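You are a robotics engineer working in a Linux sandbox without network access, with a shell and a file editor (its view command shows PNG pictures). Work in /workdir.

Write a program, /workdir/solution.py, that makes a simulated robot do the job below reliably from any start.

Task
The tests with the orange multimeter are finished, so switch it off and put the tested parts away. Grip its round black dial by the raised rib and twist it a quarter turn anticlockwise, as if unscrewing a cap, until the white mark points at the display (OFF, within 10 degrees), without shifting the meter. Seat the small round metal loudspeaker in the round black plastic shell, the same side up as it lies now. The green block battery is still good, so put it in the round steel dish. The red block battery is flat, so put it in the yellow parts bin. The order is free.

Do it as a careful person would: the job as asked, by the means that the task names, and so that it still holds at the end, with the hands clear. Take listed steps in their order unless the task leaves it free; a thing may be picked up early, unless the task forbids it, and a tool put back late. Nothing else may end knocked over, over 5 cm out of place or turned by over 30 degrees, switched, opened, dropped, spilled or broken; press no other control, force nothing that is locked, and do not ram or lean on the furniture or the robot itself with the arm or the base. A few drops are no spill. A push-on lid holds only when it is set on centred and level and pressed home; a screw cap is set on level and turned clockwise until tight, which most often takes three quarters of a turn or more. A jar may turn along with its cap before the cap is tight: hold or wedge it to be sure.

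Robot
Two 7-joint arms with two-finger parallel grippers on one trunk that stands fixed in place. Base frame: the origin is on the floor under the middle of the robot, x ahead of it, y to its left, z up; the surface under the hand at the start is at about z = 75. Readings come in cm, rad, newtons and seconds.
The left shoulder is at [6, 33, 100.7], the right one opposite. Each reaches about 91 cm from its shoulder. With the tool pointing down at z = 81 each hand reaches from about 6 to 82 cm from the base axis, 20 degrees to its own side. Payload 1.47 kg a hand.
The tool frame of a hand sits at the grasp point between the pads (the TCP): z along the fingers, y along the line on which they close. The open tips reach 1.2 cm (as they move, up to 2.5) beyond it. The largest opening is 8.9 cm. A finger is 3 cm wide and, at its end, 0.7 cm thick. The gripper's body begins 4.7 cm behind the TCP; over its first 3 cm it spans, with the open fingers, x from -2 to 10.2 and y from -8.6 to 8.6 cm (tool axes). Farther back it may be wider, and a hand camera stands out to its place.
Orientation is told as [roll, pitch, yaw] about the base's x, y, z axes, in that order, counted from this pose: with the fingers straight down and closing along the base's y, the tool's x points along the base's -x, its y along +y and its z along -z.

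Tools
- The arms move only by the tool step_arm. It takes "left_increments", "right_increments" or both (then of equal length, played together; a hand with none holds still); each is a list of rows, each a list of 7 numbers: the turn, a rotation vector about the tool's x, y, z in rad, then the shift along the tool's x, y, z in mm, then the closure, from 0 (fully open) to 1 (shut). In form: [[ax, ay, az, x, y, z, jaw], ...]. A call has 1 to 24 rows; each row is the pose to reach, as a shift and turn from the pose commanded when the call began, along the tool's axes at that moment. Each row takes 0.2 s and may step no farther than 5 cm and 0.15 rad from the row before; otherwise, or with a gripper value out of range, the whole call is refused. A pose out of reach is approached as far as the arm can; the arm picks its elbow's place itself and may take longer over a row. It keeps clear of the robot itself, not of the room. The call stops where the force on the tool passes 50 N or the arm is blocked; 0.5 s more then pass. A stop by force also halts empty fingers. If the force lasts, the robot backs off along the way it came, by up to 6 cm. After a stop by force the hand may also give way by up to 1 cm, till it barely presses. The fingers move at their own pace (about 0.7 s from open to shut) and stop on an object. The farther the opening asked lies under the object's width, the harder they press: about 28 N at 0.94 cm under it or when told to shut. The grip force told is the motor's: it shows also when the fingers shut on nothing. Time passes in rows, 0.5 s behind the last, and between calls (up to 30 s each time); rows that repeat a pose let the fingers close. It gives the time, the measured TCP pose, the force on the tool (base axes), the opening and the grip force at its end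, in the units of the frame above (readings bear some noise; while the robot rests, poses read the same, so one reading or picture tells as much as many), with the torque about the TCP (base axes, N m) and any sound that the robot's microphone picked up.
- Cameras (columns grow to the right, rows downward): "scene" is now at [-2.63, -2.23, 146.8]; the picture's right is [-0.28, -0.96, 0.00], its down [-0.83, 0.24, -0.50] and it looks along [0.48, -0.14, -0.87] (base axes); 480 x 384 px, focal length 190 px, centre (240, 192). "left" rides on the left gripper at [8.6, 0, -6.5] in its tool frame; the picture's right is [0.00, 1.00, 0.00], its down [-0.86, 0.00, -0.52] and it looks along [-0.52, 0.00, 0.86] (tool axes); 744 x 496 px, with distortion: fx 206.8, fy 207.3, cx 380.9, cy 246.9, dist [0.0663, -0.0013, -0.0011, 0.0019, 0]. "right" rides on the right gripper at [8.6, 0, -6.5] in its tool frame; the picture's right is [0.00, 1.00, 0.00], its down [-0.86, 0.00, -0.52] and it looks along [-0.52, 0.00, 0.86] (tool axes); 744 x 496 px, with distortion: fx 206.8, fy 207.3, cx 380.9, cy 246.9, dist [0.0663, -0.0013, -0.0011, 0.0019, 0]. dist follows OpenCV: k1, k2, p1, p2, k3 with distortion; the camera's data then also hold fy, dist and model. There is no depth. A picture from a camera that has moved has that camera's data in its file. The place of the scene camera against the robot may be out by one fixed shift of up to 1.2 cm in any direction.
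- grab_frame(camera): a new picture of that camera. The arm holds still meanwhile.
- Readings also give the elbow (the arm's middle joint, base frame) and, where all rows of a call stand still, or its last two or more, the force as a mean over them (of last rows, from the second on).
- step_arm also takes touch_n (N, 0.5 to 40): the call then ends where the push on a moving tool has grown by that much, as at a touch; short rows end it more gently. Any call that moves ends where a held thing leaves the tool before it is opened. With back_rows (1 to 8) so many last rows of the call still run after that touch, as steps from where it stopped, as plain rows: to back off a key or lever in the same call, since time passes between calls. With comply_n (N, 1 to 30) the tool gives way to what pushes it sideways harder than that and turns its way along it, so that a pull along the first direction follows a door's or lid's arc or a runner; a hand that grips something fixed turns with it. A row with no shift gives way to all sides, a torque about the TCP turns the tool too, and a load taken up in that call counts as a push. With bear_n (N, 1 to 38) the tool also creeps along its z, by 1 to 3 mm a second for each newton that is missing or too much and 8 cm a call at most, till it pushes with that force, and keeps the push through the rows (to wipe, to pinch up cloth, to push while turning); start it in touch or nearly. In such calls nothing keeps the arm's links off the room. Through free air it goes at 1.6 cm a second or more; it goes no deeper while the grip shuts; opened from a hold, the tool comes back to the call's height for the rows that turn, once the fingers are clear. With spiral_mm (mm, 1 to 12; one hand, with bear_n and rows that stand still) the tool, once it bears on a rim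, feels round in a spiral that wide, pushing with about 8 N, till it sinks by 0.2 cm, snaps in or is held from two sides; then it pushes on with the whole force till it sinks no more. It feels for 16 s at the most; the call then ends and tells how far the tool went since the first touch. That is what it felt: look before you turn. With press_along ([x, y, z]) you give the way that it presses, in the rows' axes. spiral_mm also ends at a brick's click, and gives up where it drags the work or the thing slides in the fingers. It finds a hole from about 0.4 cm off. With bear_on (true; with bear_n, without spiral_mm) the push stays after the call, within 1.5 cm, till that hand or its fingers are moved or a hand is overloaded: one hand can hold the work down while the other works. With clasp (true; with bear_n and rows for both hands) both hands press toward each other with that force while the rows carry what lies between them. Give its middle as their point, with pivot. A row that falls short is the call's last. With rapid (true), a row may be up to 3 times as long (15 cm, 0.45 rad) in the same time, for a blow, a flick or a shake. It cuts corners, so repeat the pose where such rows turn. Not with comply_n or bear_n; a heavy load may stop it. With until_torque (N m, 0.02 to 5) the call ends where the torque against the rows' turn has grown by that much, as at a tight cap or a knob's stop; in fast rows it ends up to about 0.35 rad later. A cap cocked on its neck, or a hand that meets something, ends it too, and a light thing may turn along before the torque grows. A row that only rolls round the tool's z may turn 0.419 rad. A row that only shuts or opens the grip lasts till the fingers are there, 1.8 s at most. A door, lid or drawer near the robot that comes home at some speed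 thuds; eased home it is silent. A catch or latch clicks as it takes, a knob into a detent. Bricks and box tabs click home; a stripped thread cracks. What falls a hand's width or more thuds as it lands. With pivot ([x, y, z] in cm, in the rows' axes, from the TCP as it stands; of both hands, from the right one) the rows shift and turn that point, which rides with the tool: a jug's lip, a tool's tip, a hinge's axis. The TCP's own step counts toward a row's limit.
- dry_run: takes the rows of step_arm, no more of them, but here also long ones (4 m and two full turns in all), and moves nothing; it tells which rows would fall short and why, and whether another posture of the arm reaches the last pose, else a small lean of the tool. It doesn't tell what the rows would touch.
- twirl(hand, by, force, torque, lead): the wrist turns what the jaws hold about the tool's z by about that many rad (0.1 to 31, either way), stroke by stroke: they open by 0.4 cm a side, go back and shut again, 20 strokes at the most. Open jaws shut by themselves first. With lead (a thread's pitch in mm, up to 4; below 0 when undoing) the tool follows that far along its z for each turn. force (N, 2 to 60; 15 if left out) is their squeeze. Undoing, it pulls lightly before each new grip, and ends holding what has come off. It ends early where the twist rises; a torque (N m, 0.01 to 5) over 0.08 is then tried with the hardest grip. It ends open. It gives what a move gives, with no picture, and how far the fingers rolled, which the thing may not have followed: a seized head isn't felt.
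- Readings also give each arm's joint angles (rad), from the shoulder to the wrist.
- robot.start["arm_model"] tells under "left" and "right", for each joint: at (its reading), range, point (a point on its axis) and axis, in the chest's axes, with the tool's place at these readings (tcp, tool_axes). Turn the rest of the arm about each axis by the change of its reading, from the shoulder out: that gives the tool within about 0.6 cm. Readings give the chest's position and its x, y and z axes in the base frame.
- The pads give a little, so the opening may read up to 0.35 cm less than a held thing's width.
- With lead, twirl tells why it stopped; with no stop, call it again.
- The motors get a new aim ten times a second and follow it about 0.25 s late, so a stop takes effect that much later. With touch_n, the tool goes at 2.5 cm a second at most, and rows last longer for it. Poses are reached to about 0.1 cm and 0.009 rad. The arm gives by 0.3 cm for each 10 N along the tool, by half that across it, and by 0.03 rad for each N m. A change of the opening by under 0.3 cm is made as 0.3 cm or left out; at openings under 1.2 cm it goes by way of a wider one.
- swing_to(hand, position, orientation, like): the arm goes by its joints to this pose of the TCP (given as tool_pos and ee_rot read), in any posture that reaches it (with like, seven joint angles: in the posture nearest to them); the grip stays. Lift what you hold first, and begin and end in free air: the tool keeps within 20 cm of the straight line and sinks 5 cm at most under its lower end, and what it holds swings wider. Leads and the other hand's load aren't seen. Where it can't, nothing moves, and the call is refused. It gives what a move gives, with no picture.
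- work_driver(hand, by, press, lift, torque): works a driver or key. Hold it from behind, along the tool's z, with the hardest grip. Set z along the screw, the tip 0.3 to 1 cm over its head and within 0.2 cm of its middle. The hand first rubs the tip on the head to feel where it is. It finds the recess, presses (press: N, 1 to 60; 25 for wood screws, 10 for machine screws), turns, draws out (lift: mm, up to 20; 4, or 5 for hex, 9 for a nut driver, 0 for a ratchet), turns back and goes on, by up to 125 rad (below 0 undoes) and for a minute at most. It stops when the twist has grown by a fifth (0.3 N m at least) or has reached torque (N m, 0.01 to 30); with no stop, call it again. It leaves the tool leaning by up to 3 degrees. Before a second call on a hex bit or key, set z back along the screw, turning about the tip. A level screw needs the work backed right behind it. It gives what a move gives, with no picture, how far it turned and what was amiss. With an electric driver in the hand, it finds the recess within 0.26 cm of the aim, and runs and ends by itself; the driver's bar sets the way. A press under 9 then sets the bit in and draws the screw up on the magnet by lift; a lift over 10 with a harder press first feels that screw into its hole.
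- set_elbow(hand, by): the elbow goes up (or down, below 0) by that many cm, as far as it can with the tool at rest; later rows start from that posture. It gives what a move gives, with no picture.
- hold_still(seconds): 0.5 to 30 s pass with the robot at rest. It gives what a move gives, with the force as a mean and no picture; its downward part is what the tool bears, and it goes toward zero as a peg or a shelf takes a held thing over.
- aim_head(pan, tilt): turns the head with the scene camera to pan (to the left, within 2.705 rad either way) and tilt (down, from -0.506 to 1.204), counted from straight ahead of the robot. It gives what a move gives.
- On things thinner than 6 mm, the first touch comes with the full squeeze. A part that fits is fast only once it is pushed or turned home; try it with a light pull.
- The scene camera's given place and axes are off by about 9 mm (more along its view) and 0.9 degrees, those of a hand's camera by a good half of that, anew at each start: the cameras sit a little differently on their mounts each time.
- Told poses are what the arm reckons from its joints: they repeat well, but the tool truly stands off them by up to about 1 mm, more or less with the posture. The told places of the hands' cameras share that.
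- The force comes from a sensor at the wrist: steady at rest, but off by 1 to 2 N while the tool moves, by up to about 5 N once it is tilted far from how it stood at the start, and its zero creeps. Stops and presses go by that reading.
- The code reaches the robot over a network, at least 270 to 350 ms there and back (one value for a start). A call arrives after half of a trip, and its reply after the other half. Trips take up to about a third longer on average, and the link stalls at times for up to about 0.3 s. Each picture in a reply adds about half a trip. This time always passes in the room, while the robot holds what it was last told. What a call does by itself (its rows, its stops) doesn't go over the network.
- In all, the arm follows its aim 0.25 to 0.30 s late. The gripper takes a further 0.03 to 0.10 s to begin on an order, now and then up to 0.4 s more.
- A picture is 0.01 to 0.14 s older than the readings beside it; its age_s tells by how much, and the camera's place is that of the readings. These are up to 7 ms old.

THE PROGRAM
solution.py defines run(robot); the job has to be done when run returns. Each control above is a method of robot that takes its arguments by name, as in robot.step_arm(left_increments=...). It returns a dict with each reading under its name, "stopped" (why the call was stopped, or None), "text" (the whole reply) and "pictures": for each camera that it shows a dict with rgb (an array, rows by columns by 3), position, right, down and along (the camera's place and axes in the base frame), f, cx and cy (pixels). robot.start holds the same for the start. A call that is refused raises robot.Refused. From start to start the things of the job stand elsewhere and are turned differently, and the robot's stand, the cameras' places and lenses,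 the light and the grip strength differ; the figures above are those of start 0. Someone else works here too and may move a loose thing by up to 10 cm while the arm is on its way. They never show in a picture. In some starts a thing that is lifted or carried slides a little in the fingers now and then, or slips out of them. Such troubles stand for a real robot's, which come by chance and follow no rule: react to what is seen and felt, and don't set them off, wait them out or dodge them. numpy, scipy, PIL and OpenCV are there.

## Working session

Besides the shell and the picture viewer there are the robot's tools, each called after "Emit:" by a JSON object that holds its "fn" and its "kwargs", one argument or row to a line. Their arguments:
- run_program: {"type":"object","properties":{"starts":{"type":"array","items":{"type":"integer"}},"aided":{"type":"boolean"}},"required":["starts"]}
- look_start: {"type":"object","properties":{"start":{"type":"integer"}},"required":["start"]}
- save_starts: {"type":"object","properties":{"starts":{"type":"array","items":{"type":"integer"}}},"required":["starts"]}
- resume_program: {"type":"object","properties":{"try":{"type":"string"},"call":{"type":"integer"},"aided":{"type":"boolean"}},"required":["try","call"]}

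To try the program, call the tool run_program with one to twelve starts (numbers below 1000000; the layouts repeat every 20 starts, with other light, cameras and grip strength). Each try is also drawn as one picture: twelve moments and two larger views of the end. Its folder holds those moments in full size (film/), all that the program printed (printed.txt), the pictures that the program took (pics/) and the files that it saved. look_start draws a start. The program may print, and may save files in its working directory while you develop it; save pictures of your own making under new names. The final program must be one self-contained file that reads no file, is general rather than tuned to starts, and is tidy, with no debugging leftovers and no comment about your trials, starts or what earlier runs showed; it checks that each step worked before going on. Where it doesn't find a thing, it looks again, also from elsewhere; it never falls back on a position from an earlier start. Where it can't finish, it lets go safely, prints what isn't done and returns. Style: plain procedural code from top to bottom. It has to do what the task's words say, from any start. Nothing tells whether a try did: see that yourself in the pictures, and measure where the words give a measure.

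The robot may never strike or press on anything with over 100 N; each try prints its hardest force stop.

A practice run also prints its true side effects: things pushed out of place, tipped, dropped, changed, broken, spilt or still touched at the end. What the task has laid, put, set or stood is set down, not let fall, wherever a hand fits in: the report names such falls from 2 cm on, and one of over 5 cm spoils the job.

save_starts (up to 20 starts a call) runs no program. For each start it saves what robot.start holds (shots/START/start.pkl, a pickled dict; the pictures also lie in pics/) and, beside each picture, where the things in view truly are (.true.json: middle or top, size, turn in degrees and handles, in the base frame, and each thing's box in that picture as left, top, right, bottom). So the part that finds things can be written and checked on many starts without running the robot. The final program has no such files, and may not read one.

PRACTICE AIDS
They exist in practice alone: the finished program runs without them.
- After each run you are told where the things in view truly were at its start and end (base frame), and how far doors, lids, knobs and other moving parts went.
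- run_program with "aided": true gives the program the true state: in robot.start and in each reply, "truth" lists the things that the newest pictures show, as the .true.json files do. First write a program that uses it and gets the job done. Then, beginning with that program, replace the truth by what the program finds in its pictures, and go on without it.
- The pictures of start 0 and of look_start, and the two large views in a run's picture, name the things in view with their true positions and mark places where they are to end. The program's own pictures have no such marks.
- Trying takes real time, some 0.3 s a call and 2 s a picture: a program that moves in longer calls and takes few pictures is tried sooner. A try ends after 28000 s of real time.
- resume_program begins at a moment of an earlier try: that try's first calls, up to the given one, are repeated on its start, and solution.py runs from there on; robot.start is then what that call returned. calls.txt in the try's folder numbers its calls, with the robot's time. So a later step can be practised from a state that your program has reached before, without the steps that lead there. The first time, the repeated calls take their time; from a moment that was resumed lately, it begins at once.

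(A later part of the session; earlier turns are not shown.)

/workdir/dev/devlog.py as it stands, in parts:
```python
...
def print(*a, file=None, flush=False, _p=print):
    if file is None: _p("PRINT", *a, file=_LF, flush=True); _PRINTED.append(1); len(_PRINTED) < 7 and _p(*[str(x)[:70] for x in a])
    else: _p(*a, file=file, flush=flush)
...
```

View /workdir/dev/slips646403.png

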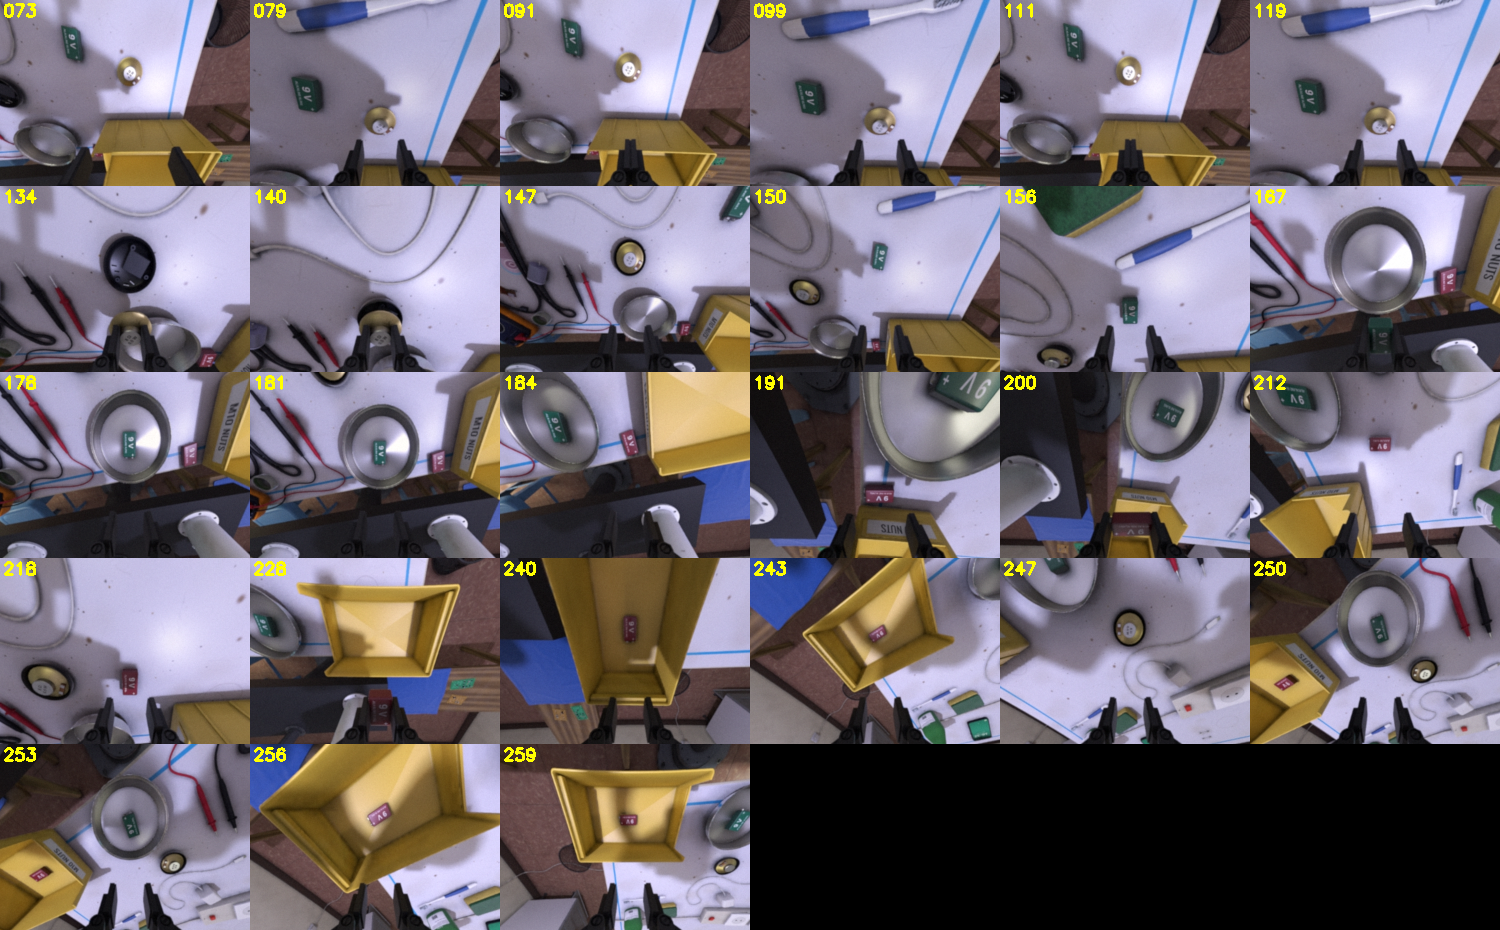

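Emit:
{"fn": "run_program", "kwargs": {
  "starts": [636512,547413,458314,369215,271116,182017,993918,804819]
}}

```text
start 636512: the program ran to its end; ended at 281 s after 171 calls; force stops 0; side effects: none; picture: runs/033_start636512/film.png
truly, at the start (base frame, cm): multimeter dial middle [34.5, 30.0, 78.4], turned to 90.0 degrees (shut 0.0, open 90.0); spare loudspeaker middle [56.4, -24.7, 75.9], turned -106.0 degrees; round speaker shell middle [51.0, -4.0, 75.8], turned -90.0 degrees; green nine volt battery middle [30.9, -35.4, 75.8], turned 126.0 degrees; screw dish top [38.0, -12.0, 76.4], turned -90.0 degrees; red nine volt battery middle [43.3, -27.3, 75.8], turned 45.0 degrees; scrap box top [48.0, -39.0, 75.4], turned -90.0 degrees; parts bin middle [48.0, -39.0, 81.2], turned -90.0 degrees; red probe middle [43.5, 4.5, 75.7], turned 8.0 degrees; black probe middle [45.0, 8.0, 75.7], turned 8.0 degrees; small motor middle [47.7, 14.6, 76.0], turned -122.0 degrees; cut mains lead middle [45.0, 15.2, 75.4]; charging plug middle [59.2, 9.0, 75.3], turned 10.0 degrees; steel parts dish middle [38.0, -12.0, 77.1], turned -90.0 degrees; small spray bottle trigger middle [77.0, -41.9, 93.0], turned to -0.0 degrees (shut 0.0, open 20.0); red test lead middle [31.2, 9.4, 75.7]
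truly, at the end (base frame, cm): multimeter dial middle [34.5, 30.0, 78.4], turned to 0.1 degrees (shut 0.0, open 90.0); spare loudspeaker middle [51.1, -4.0, 76.8], turned -107.0 degrees; round speaker shell middle [51.0, -4.0, 75.8], turned -90.0 degrees; green nine volt battery middle [37.7, -12.3, 77.2], turned -114.0 degrees; screw dish top [38.0, -12.0, 76.4], turned -90.0 degrees; red nine volt battery middle [46.2, -39.0, 76.2], turned -5.0 degrees; scrap box top [48.0, -39.0, 75.4], turned -90.0 degrees; parts bin middle [48.0, -39.0, 81.3], turned -90.0 degrees; meter hold button middle [39.6, 29.9, 78.3], slid to -0.0 (shut 0.0, open 0.2); black lead plug middle [30.0, 24.9, 79.0], turned -53.0 degrees; red lead plug middle [31.0, 23.5, 79.0], turned -53.0 degrees; multimeter middle [35.5, 30.7, 77.0], turned -53.0 degrees; power jack middle [38.1, 22.7, 75.4], turned -110.0 degrees; charging port board middle [42.7, 24.5, 75.2], turned -108.0 degrees; roll of clear tape middle [34.9, 19.2, 75.9], turned -90.0 degrees; blue screwdriver middle [46.3, 42.9, 75.9], turned 174.0 degrees
truly, parts that move: multimeter dial turns from 0 (shut) to 90 (open) degrees: 90 at the start, -1 to 90 on the way, 0.1 at the end; small spray bottle trigger turns from 0 (shut) to 20 (open) degrees: -0 at the start, -0 to -0 on the way, -0 at the end; meter hold button slides from 0 (shut) to 2 (open) mm: -0 at the start, -0 to -0 on the way, -0 at the end; speaker key slides from 0 (shut) to 2 (open) mm: -0 at the start, -0 to -0 on the way, -0 at the end
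The multimeter is off and the parts are put away.

start 547413: the program ran to its end; ended at 270 s after 167 calls; force stops 0; side effects: none; picture: runs/033_start547413/film.png
truly, at the start (base frame, cm): multimeter dial middle [29.5, 25.0, 78.4], turned to 90.0 degrees (shut 0.0, open 90.0); spare loudspeaker middle [52.8, -27.0, 75.9], turned -79.0 degrees; round speaker shell middle [46.0, -9.0, 75.8], turned -90.0 degrees; green nine volt battery middle [26.0, -38.9, 75.8], turned 128.0 degrees; screw dish top [31.0, -18.6, 76.4], turned -43.0 degrees; red nine volt battery middle [46.9, -18.9, 75.8], turned -87.0 degrees; scrap box top [46.6, -42.4, 75.4], turned 90.0 degrees; parts bin middle [46.6, -42.4, 81.2], turned 90.0 degrees; small spray bottle trigger middle [72.0, -46.9, 93.0], turned to -0.0 degrees (shut 0.0, open 20.0); small spray bottle middle [71.0, -44.0, 86.2], turned 110.0 degrees; toothbrush middle [62.5, -38.0, 75.8], turned -82.0 degrees; red probe middle [38.5, -0.5, 75.7], turned 8.0 degrees; black probe middle [40.0, 3.0, 75.7], turned 8.0 degrees; small motor middle [42.7, 9.6, 76.0], turned -122.0 degrees; cut mains lead middle [40.0, 10.2, 75.4]; red test lead middle [26.2, 4.4, 75.7]
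truly, at the end (base frame, cm): multimeter dial middle [29.5, 25.1, 78.4], turned to 0.2 degrees (shut 0.0, open 90.0); spare loudspeaker middle [46.0, -9.1, 76.8], turned -49.0 degrees; round speaker shell middle [46.0, -9.1, 75.8], turned -90.0 degrees; green nine volt battery middle [31.1, -18.9, 77.2], turned 53.0 degrees; screw dish top [31.0, -18.6, 76.4], turned -43.0 degrees; red nine volt battery middle [46.2, -42.7, 76.2], turned 180.0 degrees; scrap box top [46.6, -42.4, 75.4], turned 90.0 degrees; parts bin middle [46.6, -42.4, 81.3], turned 90.0 degrees; meter hold button middle [34.5, 25.0, 78.3], slid to -0.0 (shut 0.0, open 0.2); multimeter middle [30.4, 25.8, 77.0], turned -53.0 degrees; small spray bottle trigger middle [72.0, -46.9, 93.0], turned to -0.0 degrees (shut 0.0, open 20.0); blue screwdriver middle [41.3, 37.9, 75.9], turned 174.0 degrees; black lead plug middle [25.0, 20.0, 79.0], turned -53.0 degrees; red lead plug middle [26.0, 18.5, 79.0], turned -53.0 degrees; glue gun middle [49.2, 25.0, 76.5], turned -68.0 degrees; ribbon cable middle [45.0, 47.3, 76.9], its own corners [[42.1, 49.7, 76.2], [42.0, 45.1, 76.2], [46.6, 45.0, 78.8], [46.6, 49.6, 78.8]], 47% lying open
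truly, parts that move: multimeter dial turns from 0 (shut) to 90 (open) degrees: 90 at the start, -0.8 to 90 on the way, 0.2 at the end; small spray bottle trigger turns from 0 (shut) to 20 (open) degrees: -0 at the start, -0 to -0 on the way, -0 at the end; meter hold button slides from 0 (shut) to 2 (open) mm: -0 at the start, -0 to -0 on the way, -0 at the end; glue gun trigger slides from 0 (shut) to 11 (open) mm: -0 at the start, -0 to -0 on the way, -0 at the end; speaker key slides from 0 (shut) to 2 (open) mm: -0 at the start, -0 to -0 on the way, -0 at the end; redial key slides from 0 (shut) to 2 (open) mm: -0 at the start, -0 to -0 on the way, -0 at the end; pause key slides from 0 (shut) to 2 (open) mm: -0 at the start, -0 to -0 on the way, -0 at the end; nine key slides from 0 (shut) to 2 (open) mm: -0 at the start, -0 to -0 on the way, -0 at the end
The multimeter is off and the parts are put away.

start 458314: the program ran to its end; ended at 261 s after 164 calls; force stops 0; side effects: none; picture: runs/033_start458314/film.png
truly, at the start (base frame, cm): multimeter dial middle [39.5, 25.0, 78.4], turned to 90.0 degrees (shut 0.0, open 90.0); spare loudspeaker middle [64.8, -32.1, 75.9], turned 90.0 degrees; round speaker shell middle [56.0, -9.0, 75.8], turned -90.0 degrees; green nine volt battery middle [50.2, -30.6, 75.8], turned -111.0 degrees; screw dish top [43.0, -17.0, 76.4], turned -90.0 degrees; red nine volt battery middle [65.1, -23.1, 75.8], turned 118.0 degrees; scrap box top [49.4, -44.8, 75.4], turned 85.0 degrees; parts bin middle [49.4, -44.8, 81.2], turned 85.0 degrees; red test lead middle [36.2, 4.4, 75.7]; black test lead middle [37.3, 9.3, 75.9]; red lead plug middle [36.1, 18.5, 79.0], turned -53.0 degrees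; red probe middle [48.5, -0.5, 75.7], turned 8.0 degrees; black lead plug middle [35.0, 19.9, 79.0], turned -53.0 degrees; black probe middle [50.0, 3.0, 75.7], turned 8.0 degrees; roll of clear tape middle [40.0, 14.2, 75.9], turned -90.0 degrees; cut mains lead middle [50.0, 10.2, 75.4]
truly, at the end (base frame, cm): multimeter dial middle [39.6, 24.9, 78.4], turned to 0.1 degrees (shut 0.0, open 90.0); spare loudspeaker middle [56.0, -8.9, 76.8], turned 90.0 degrees; round speaker shell middle [56.0, -9.0, 75.8], turned -90.0 degrees; green nine volt battery middle [43.0, -17.3, 77.2], turned -111.0 degrees; screw dish top [43.0, -17.0, 76.4], turned -90.0 degrees; red nine volt battery middle [48.6, -44.6, 76.2], turned -6.0 degrees; scrap box top [49.4, -44.8, 75.4], turned 85.0 degrees; parts bin middle [49.4, -44.8, 81.3], turned 85.0 degrees; black lead plug middle [35.1, 19.8, 79.0], turned -53.0 degrees; meter hold button middle [44.7, 24.8, 78.3], slid to -0.0 (shut 0.0, open 0.2); multimeter middle [40.6, 25.6, 77.0], turned -53.0 degrees; red lead plug middle [36.2, 18.4, 79.0], turned -53.0 degrees; power jack middle [43.1, 17.7, 75.4], turned -110.0 degrees; charging port board middle [47.7, 19.5, 75.2], turned -108.0 degrees; roll of clear tape middle [40.0, 14.2, 75.9], turned -90.0 degrees; blue screwdriver middle [51.3, 37.9, 75.9], turned 174.0 degrees
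truly, parts that move: multimeter dial turns from 0 (shut) to 90 (open) degrees: 90 at the start, -1 to 90 on the way, 0.1 at the end; meter hold button slides from 0 (shut) to 2 (open) mm: -0 at the start, -0 to -0 on the way, -0 at the end; glue gun trigger slides from 0 (shut) to 11 (open) mm: -0 at the start, -0 to -0 on the way, -0 at the end; speaker key slides from 0 (shut) to 2 (open) mm: -0 at the start, -0 to -0 on the way, -0 at the end; hash key slides from 0 (shut) to 2 (open) mm: -0 at the start, -0 to -0 on the way, -0 at the end; redial key slides from 0 (shut) to 2 (open) mm: -0 at the start, -0 to -0 on the way, -0 at the end; small spray bottle trigger turns from 0 (shut) to 20 (open) degrees: -0 at the start, -0 to -0 on the way, -0 at the end
The multimeter is off and the parts are put away.

start 369215: the program ran to its end; ended at 319 s after 192 calls; force stops 0; side effects: none; picture: runs/033_start369215/film.png
truly, at the start (base frame, cm): multimeter dial middle [39.5, 25.0, 78.4], turned to 90.0 degrees (shut 0.0, open 90.0); spare loudspeaker middle [62.1, -29.2, 75.9], turned -178.0 degrees; round speaker shell middle [56.0, -9.0, 75.8], turned -90.0 degrees; green nine volt battery middle [35.6, -30.3, 75.8], turned 24.0 degrees; screw dish top [40.8, -15.9, 76.4], turned 72.0 degrees; red nine volt battery middle [45.5, -32.0, 75.8], turned 147.0 degrees; scrap box top [51.9, -46.7, 75.4], turned -105.0 degrees; parts bin middle [51.9, -46.7, 81.2], turned -105.0 degrees; red test lead middle [36.2, 4.4, 75.7]; red probe middle [48.5, -0.5, 75.7], turned 8.0 degrees; black probe middle [50.0, 3.0, 75.7], turned 8.0 degrees; steel parts dish middle [40.8, -15.9, 77.1], turned 72.0 degrees; black test lead middle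 [37.3, 9.3, 75.9]; red lead plug middle [36.1, 18.5, 79.0], turned -53.0 degrees; roll of clear tape middle [39.9, 14.2, 75.9], turned -90.0 degrees; cut mains lead middle [50.0, 10.2, 75.4]
truly, at the end (base frame, cm): multimeter dial middle [39.6, 25.0, 78.4], turned to -0.1 degrees (shut 0.0, open 90.0); spare loudspeaker middle [56.0, -9.1, 76.8], turned -148.0 degrees; round speaker shell middle [56.0, -9.0, 75.8], turned -90.0 degrees; green nine volt battery middle [41.1, -15.9, 77.2], turned 24.0 degrees; screw dish top [40.8, -15.9, 76.4], turned 72.0 degrees; red nine volt battery middle [49.3, -46.3, 76.2], turned 165.0 degrees; scrap box top [51.9, -46.7, 75.4], turned -105.0 degrees; parts bin middle [51.9, -46.7, 81.3], turned -105.0 degrees; black lead plug middle [35.0, 19.9, 79.0], turned -53.0 degrees; meter hold button middle [44.6, 25.0, 78.3], slid to -0.0 (shut 0.0, open 0.2); multimeter middle [40.5, 25.7, 77.0], turned -53.0 degrees; red lead plug middle [36.1, 18.5, 79.0], turned -53.0 degrees; small spray bottle trigger middle [82.0, -46.9, 93.0], turned to -0.0 degrees (shut 0.0, open 20.0); power jack middle [43.1, 17.7, 75.4], turned -110.0 degrees; charging port board middle [47.7, 19.5, 75.2], turned -108.0 degrees; toothbrush middle [72.5, -38.0, 75.8], turned -82.0 degrees
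truly, parts that move: multimeter dial turns from 0 (shut) to 90 (open) degrees: 90 at the start, -0.9 to 90 on the way, -0.1 at the end; meter hold button slides from 0 (shut) to 2 (open) mm: -0 at the start, -0 to -0 on the way, -0 at the end; glue gun trigger slides from 0 (shut) to 11 (open) mm: -0 at the start, -0 to -0 on the way, -0 at the end; speaker key slides from 0 (shut) to 2 (open) mm: -0 at the start, -0 to -0 on the way, -0 at the end; hash key slides from 0 (shut) to 2 (open) mm: -0 at the start, -0 to -0 on the way, -0 at the end; small spray bottle trigger turns from 0 (shut) to 20 (open) degrees: -0 at the start, -0 to -0 on the way, -0 at the end
The multimeter is off and the parts are put away.

start 271116: the program ran to its end; ended at 277 s after 166 calls; force stops 0; side effects: none; picture: runs/033_start271116/film.png
truly, at the start (base frame, cm): multimeter dial middle [34.5, 30.0, 78.4], turned to 90.0 degrees (shut 0.0, open 90.0); spare loudspeaker middle [63.5, -18.9, 75.9], turned -94.0 degrees; round speaker shell middle [47.3, -5.1, 75.8], turned -97.0 degrees; green nine volt battery middle [31.6, -29.1, 75.8], turned 3.0 degrees; screw dish top [38.9, -18.8, 76.4], turned 177.0 degrees; red nine volt battery middle [54.6, -20.5, 75.8], turned 3.0 degrees; scrap box top [48.0, -39.0, 75.4], turned -90.0 degrees; small motor middle [47.7, 14.6, 76.0], turned -122.0 degrees; black probe middle [45.0, 8.0, 75.7], turned 8.0 degrees; red probe middle [43.5, 4.5, 75.7], turned 8.0 degrees; cut mains lead middle [45.0, 15.2, 75.4]; charging plug middle [59.2, 9.0, 75.3], turned 10.0 degrees; glue gun cord middle [51.8, 21.2, 75.7]; steel parts dish middle [38.9, -18.8, 77.1], turned 177.0 degrees; roll of clear tape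 middle [35.0, 19.2, 75.9], turned -90.0 degrees; black test lead middle [32.3, 14.3, 75.9]
truly, at the end (base frame, cm): multimeter dial middle [34.5, 30.0, 78.4], turned to 0.1 degrees (shut 0.0, open 90.0); spare loudspeaker middle [47.4, -4.9, 76.8], turned -75.0 degrees; round speaker shell middle [47.4, -4.9, 75.8], turned -98.0 degrees; green nine volt battery middle [39.2, -18.3, 77.2], turned 3.0 degrees; screw dish top [38.9, -18.8, 76.4], turned 177.0 degrees; red nine volt battery middle [45.5, -39.1, 76.2], turned 0.0 degrees; scrap box top [48.0, -39.0, 75.4], turned -90.0 degrees; parts bin middle [48.0, -39.0, 81.3], turned -90.0 degrees; meter hold button middle [39.6, 30.0, 78.3], slid to -0.0 (shut 0.0, open 0.2); black lead plug middle [30.0, 24.9, 79.0], turned -53.0 degrees; red lead plug middle [31.1, 23.5, 79.0], turned -53.0 degrees; multimeter middle [35.5, 30.7, 77.0], turned -53.0 degrees; power jack middle [38.1, 22.7, 75.4], turned -110.0 degrees; charging port board middle [42.7, 24.5, 75.2], turned -108.0 degrees; roll of clear tape middle [35.0, 19.2, 75.9], turned -90.0 degrees; blue screwdriver middle [46.3, 42.9, 75.9], turned 174.0 degrees
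truly, parts that move: multimeter dial turns from 0 (shut) to 90 (open) degrees: 90 at the start, -0.9 to 90 on the way, 0.1 at the end; meter hold button slides from 0 (shut) to 2 (open) mm: -0 at the start, -0 to -0 on the way, -0 at the end; glue gun trigger slides from 0 (shut) to 11 (open) mm: -0 at the start, -0 to -0 on the way, -0 at the end; speaker key slides from 0 (shut) to 2 (open) mm: -0 at the start, -0 to -0 on the way, -0 at the end; socket board switch turns from -12 (shut) to 12 (open) degrees: -12 at the start, -12 to -12 on the way, -12 at the end; small spray bottle trigger turns from 0 (shut) to 20 (open) degrees: -0 at the start, -0 to -0 on the way, -0 at the end
The multimeter is off and the parts are put away.

start 182017: the program ran to its end; ended at 268 s after 171 calls; force stops 0; side effects: none; picture: runs/033_start182017/film.png
truly, at the start (base frame, cm): multimeter dial middle [34.5, 30.0, 78.4], turned to 90.0 degrees (shut 0.0, open 90.0); spare loudspeaker middle [59.4, -25.0, 75.9], turned -162.0 degrees; round speaker shell middle [49.9, -4.1, 75.8], turned 75.0 degrees; green nine volt battery middle [31.9, -37.2, 75.8], turned -155.0 degrees; screw dish top [36.4, -8.4, 76.4], turned 175.0 degrees; red nine volt battery middle [49.0, -12.9, 75.8], turned 161.0 degrees; scrap box top [48.0, -39.0, 75.4], turned -90.0 degrees; parts bin middle [48.0, -39.0, 81.2], turned -90.0 degrees; red probe middle [43.5, 4.5, 75.7], turned 8.0 degrees; black probe middle [45.0, 8.0, 75.7], turned 8.0 degrees; small motor middle [47.7, 14.6, 76.0], turned -122.0 degrees; steel parts dish middle [36.4, -8.4, 77.1], turned 175.0 degrees; cut mains lead middle [45.0, 15.2, 75.4]; charging plug middle [59.2, 9.0, 75.3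], turned 10.0 degrees; red test lead middle [31.2, 9.4, 75.7]; phone charger middle [67.0, -0.4, 77.1], turned -70.0 degrees
truly, at the end (base frame, cm): multimeter dial middle [34.5, 29.9, 78.4], turned to 0.1 degrees (shut 0.0, open 90.0); spare loudspeaker middle [50.1, -4.0, 76.8], turned -86.0 degrees; round speaker shell middle [50.0, -4.0, 75.8], turned 75.0 degrees; green nine volt battery middle [36.7, -8.5, 77.2], turned 11.0 degrees; screw dish top [36.4, -8.4, 76.4], turned 175.0 degrees; red nine volt battery middle [45.5, -39.0, 76.2], turned -180.0 degrees; scrap box top [48.0, -39.0, 75.4], turned -90.0 degrees; parts bin middle [48.0, -39.0, 81.3], turned -90.0 degrees; meter hold button middle [39.5, 29.9, 78.3], slid to -0.0 (shut 0.0, open 0.2); black lead plug middle [29.9, 24.9, 79.0], turned -53.0 degrees; multimeter middle [35.4, 30.7, 77.0], turned -53.0 degrees; red lead plug middle [31.0, 23.4, 79.0], turned -53.0 degrees; power jack middle [38.1, 22.7, 75.4], turned -110.0 degrees; charging port board middle [42.7, 24.5, 75.2], turned -108.0 degrees; roll of clear tape middle [35.0, 19.2, 75.9], turned -90.0 degrees; small spray bottle trigger middle [77.0, -41.9, 93.0], turned to -0.0 degrees (shut 0.0, open 20.0)
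truly, parts that move: multimeter dial turns from 0 (shut) to 90 (open) degrees: 90 at the start, -0.9 to 90 on the way, 0.1 at the end; meter hold button slides from 0 (shut) to 2 (open) mm: -0 at the start, -0 to -0 on the way, -0 at the end; speaker key slides from 0 (shut) to 2 (open) mm: -0 at the start, -0 to -0 on the way, -0 at the end; small spray bottle trigger turns from 0 (shut) to 20 (open) degrees: -0 at the start, -0 to -0 on the way, -0 at the end
The multimeter is off and the parts are put away.

start 993918: the program ran to its end; ended at 275 s after 166 calls; force stops 0; side effects: none; picture: runs/033_start993918/film.png
truly, at the start (base frame, cm): multimeter dial middle [34.5, 20.0, 78.4], turned to 90.0 degrees (shut 0.0, open 90.0); spare loudspeaker middle [57.8, -43.8, 75.9], turned 96.0 degrees; round speaker shell middle [51.0, -14.0, 75.8], turned -90.0 degrees; green nine volt battery middle [51.8, -34.4, 75.8], turned -6.0 degrees; screw dish top [36.6, -26.7, 76.4], turned -3.0 degrees; red nine volt battery middle [52.3, -24.8, 75.8], turned 115.0 degrees; scrap box top [40.9, -49.2, 75.4], turned 90.0 degrees; parts bin middle [40.9, -49.2, 81.2], turned 90.0 degrees; black probe middle [45.0, -2.0, 75.7], turned 8.0 degrees; red probe middle [43.5, -5.5, 75.7], turned 8.0 degrees; small motor middle [47.7, 4.6, 76.0], turned -122.0 degrees; cut mains lead middle [45.0, 5.2, 75.4]; charging plug middle [59.2, -1.0, 75.3], turned 10.0 degrees; red test lead middle [31.2, -0.6, 75.7]; black test lead middle [32.3, 4.3, 75.9]; glue gun cord middle [51.8, 11.2, 75.7]
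truly, at the end (base frame, cm): multimeter dial middle [34.5, 20.0, 78.4], turned to -0.0 degrees (shut 0.0, open 90.0); spare loudspeaker middle [51.0, -14.1, 76.8], turned 95.0 degrees; round speaker shell middle [51.0, -14.0, 75.8], turned -90.0 degrees; green nine volt battery middle [36.7, -26.9, 77.2], turned -50.0 degrees; screw dish top [36.6, -26.7, 76.4], turned -3.0 degrees; red nine volt battery middle [40.2, -49.4, 76.2], turned -179.0 degrees; scrap box top [40.9, -49.2, 75.4], turned 90.0 degrees; parts bin middle [40.9, -49.2, 81.3], turned 90.0 degrees; hash key middle [50.9, 41.0, 80.5], slid to -0.0 (shut 0.0, open 0.2); meter hold button middle [39.6, 19.9, 78.3], slid to -0.0 (shut 0.0, open 0.2); multimeter middle [35.5, 20.7, 77.0], turned -53.0 degrees; telephone base middle [44.2, 44.9, 76.7], turned -91.0 degrees; ribbon cable middle [50.0, 42.3, 76.9], its own corners [[47.1, 44.7, 76.2], [47.0, 40.1, 76.2], [51.6, 40.0, 78.8], [51.6, 44.6, 78.8]], 47% lying open; black lead plug middle [30.0, 14.8, 79.0], turned -53.0 degrees; blue screwdriver middle [46.3, 32.9, 75.9], turned 174.0 degrees; red lead plug middle [31.1, 13.4, 79.0], turned -53.0 degrees
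truly, parts that move: multimeter dial turns from 0 (shut) to 90 (open) degrees: 90 at the start, -0.9 to 90 on the way, -0 at the end; meter hold button slides from 0 (shut) to 2 (open) mm: -0 at the start, -0 to -0 on the way, -0 at the end; speaker key slides from 0 (shut) to 2 (open) mm: -0 at the start, -0 to -0 on the way, -0 at the end; redial key slides from 0 (shut) to 2 (open) mm: -0 at the start, -0 to -0 on the way, -0 at the end; glue gun trigger slides from 0 (shut) to 11 (open) mm: -0 at the start, -0 to -0 on the way, -0 at the end; hash key slides from 0 (shut) to 2 (open) mm: -0 at the start, -0 to -0 on the way, -0 at the end; zero key slides from 0 (shut) to 2 (open) mm: -0 at the start, -0 to -0 on the way, -0 at the end; nine key slides from 0 (shut) to 2 (open) mm: -0 at the start, -0 to -0 on the way, -0 at the end
The multimeter is off and the parts are put away.

start 804819: the program ran to its end; ended at 275 s after 164 calls; force stops 0; side effects: none; picture: runs/033_start804819/film.png
truly, at the start (base frame, cm): multimeter dial middle [29.5, 25.0, 78.4], turned to 90.0 degrees (shut 0.0, open 90.0); spare loudspeaker middle [51.6, -29.5, 75.9], turned 87.0 degrees; round speaker shell middle [46.0, -9.0, 75.8], turned -90.0 degrees; green nine volt battery middle [25.5, -30.0, 75.8], turned 101.0 degrees; screw dish top [30.7, -15.0, 76.4], turned 169.0 degrees; red nine volt battery middle [33.4, -32.3, 75.8], turned 123.0 degrees; scrap box top [42.3, -46.9, 75.4], turned -76.0 degrees; charging plug middle [54.2, 4.0, 75.3], turned 10.0 degrees; phone charger middle [62.0, -5.4, 77.1], turned -70.0 degrees; parts bin middle [42.3, -46.9, 81.2], turned -76.0 degrees; black probe middle [40.0, 3.0, 75.7], turned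 8.0 degrees; red probe middle [38.5, -0.5, 75.7], turned 8.0 degrees; small motor middle [42.7, 9.6, 76.0], turned -122.0 degrees; charging cable middle [57.4, -12.0, 75.2]; cut mains lead middle [40.0, 10.2, 75.4]; glue gun cord middle [46.8, 16.2, 75.7]
truly, at the end (base frame, cm): multimeter dial middle [29.6, 25.1, 78.4], turned to 0.2 degrees (shut 0.0, open 90.0); spare loudspeaker middle [46.1, -9.0, 76.8], turned 111.0 degrees; round speaker shell middle [46.0, -9.0, 75.8], turned -90.0 degrees; green nine volt battery middle [31.0, -14.8, 77.2], turned 100.0 degrees; screw dish top [30.7, -15.0, 76.4], turned 169.0 degrees; red nine volt battery middle [39.7, -47.6, 76.2], turned 14.0 degrees; scrap box top [42.3, -46.9, 75.4], turned -76.0 degrees; parts bin middle [42.3, -46.9, 81.3], turned -76.0 degrees; meter hold button middle [34.7, 25.0, 78.3], slid to -0.0 (shut 0.0, open 0.2); multimeter middle [30.6, 25.8, 77.0], turned -53.0 degrees; blue screwdriver middle [41.3, 37.9, 75.9], turned 174.0 degrees; black lead plug middle [25.1, 20.0, 79.0], turned -53.0 degrees; red lead plug middle [26.1, 18.6, 79.0], turned -53.0 degrees; glue gun middle [49.2, 25.0, 76.5], turned -68.0 degrees; ribbon cable middle [45.0, 47.3, 76.9], its own corners [[42.0, 49.7, 76.2], [42.0, 45.1, 76.2], [46.5, 45.0, 78.8], [46.6, 49.6, 78.8]], 47% lying open; glue gun trigger middle [49.5, 26.0, 76.5], slid to -0.0 (shut 0.0, open 1.1)
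truly, parts that move: multimeter dial turns from 0 (shut) to 90 (open) degrees: 90 at the start, -0.6 to 90 on the way, 0.2 at the end; meter hold button slides from 0 (shut) to 2 (open) mm: -0 at the start, -0 to -0 on the way, -0 at the end; glue gun trigger slides from 0 (shut) to 11 (open) mm: -0 at the start, -0 to -0 on the way, -0 at the end; speaker key slides from 0 (shut) to 2 (open) mm: -0 at the start, -0 to -0 on the way, -0 at the end; redial key slides from 0 (shut) to 2 (open) mm: -0 at the start, -0 to -0 on the way, -0 at the end; pause key slides from 0 (shut) to 2 (open) mm: -0 at the start, -0 to -0 on the way, -0 at the end; nine key slides from 0 (shut) to 2 (open) mm: -0 at the start, -0 to -0 on the way, -0 at the end; flash key slides from 0 (shut) to 2 (open) mm: -0 at the start, -0 to -0 on the way, -0 at the end
The multimeter is off and the parts are put away.
```

```bash
cd /workdir && md5sum solution.py && wc -l solution.py && python -c "import ast;ast.parse(open('solution.py').read());print('parses')" && grep -nE "open\(|pickle|imwrite|imread|truth|\.save\(" solution.py || echo "no file access or truth use"
```

```text
949028cc7bbecf9c187c3dd222d6869d  solution.py
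1165 solution.py
parses
no file access or truth use
```

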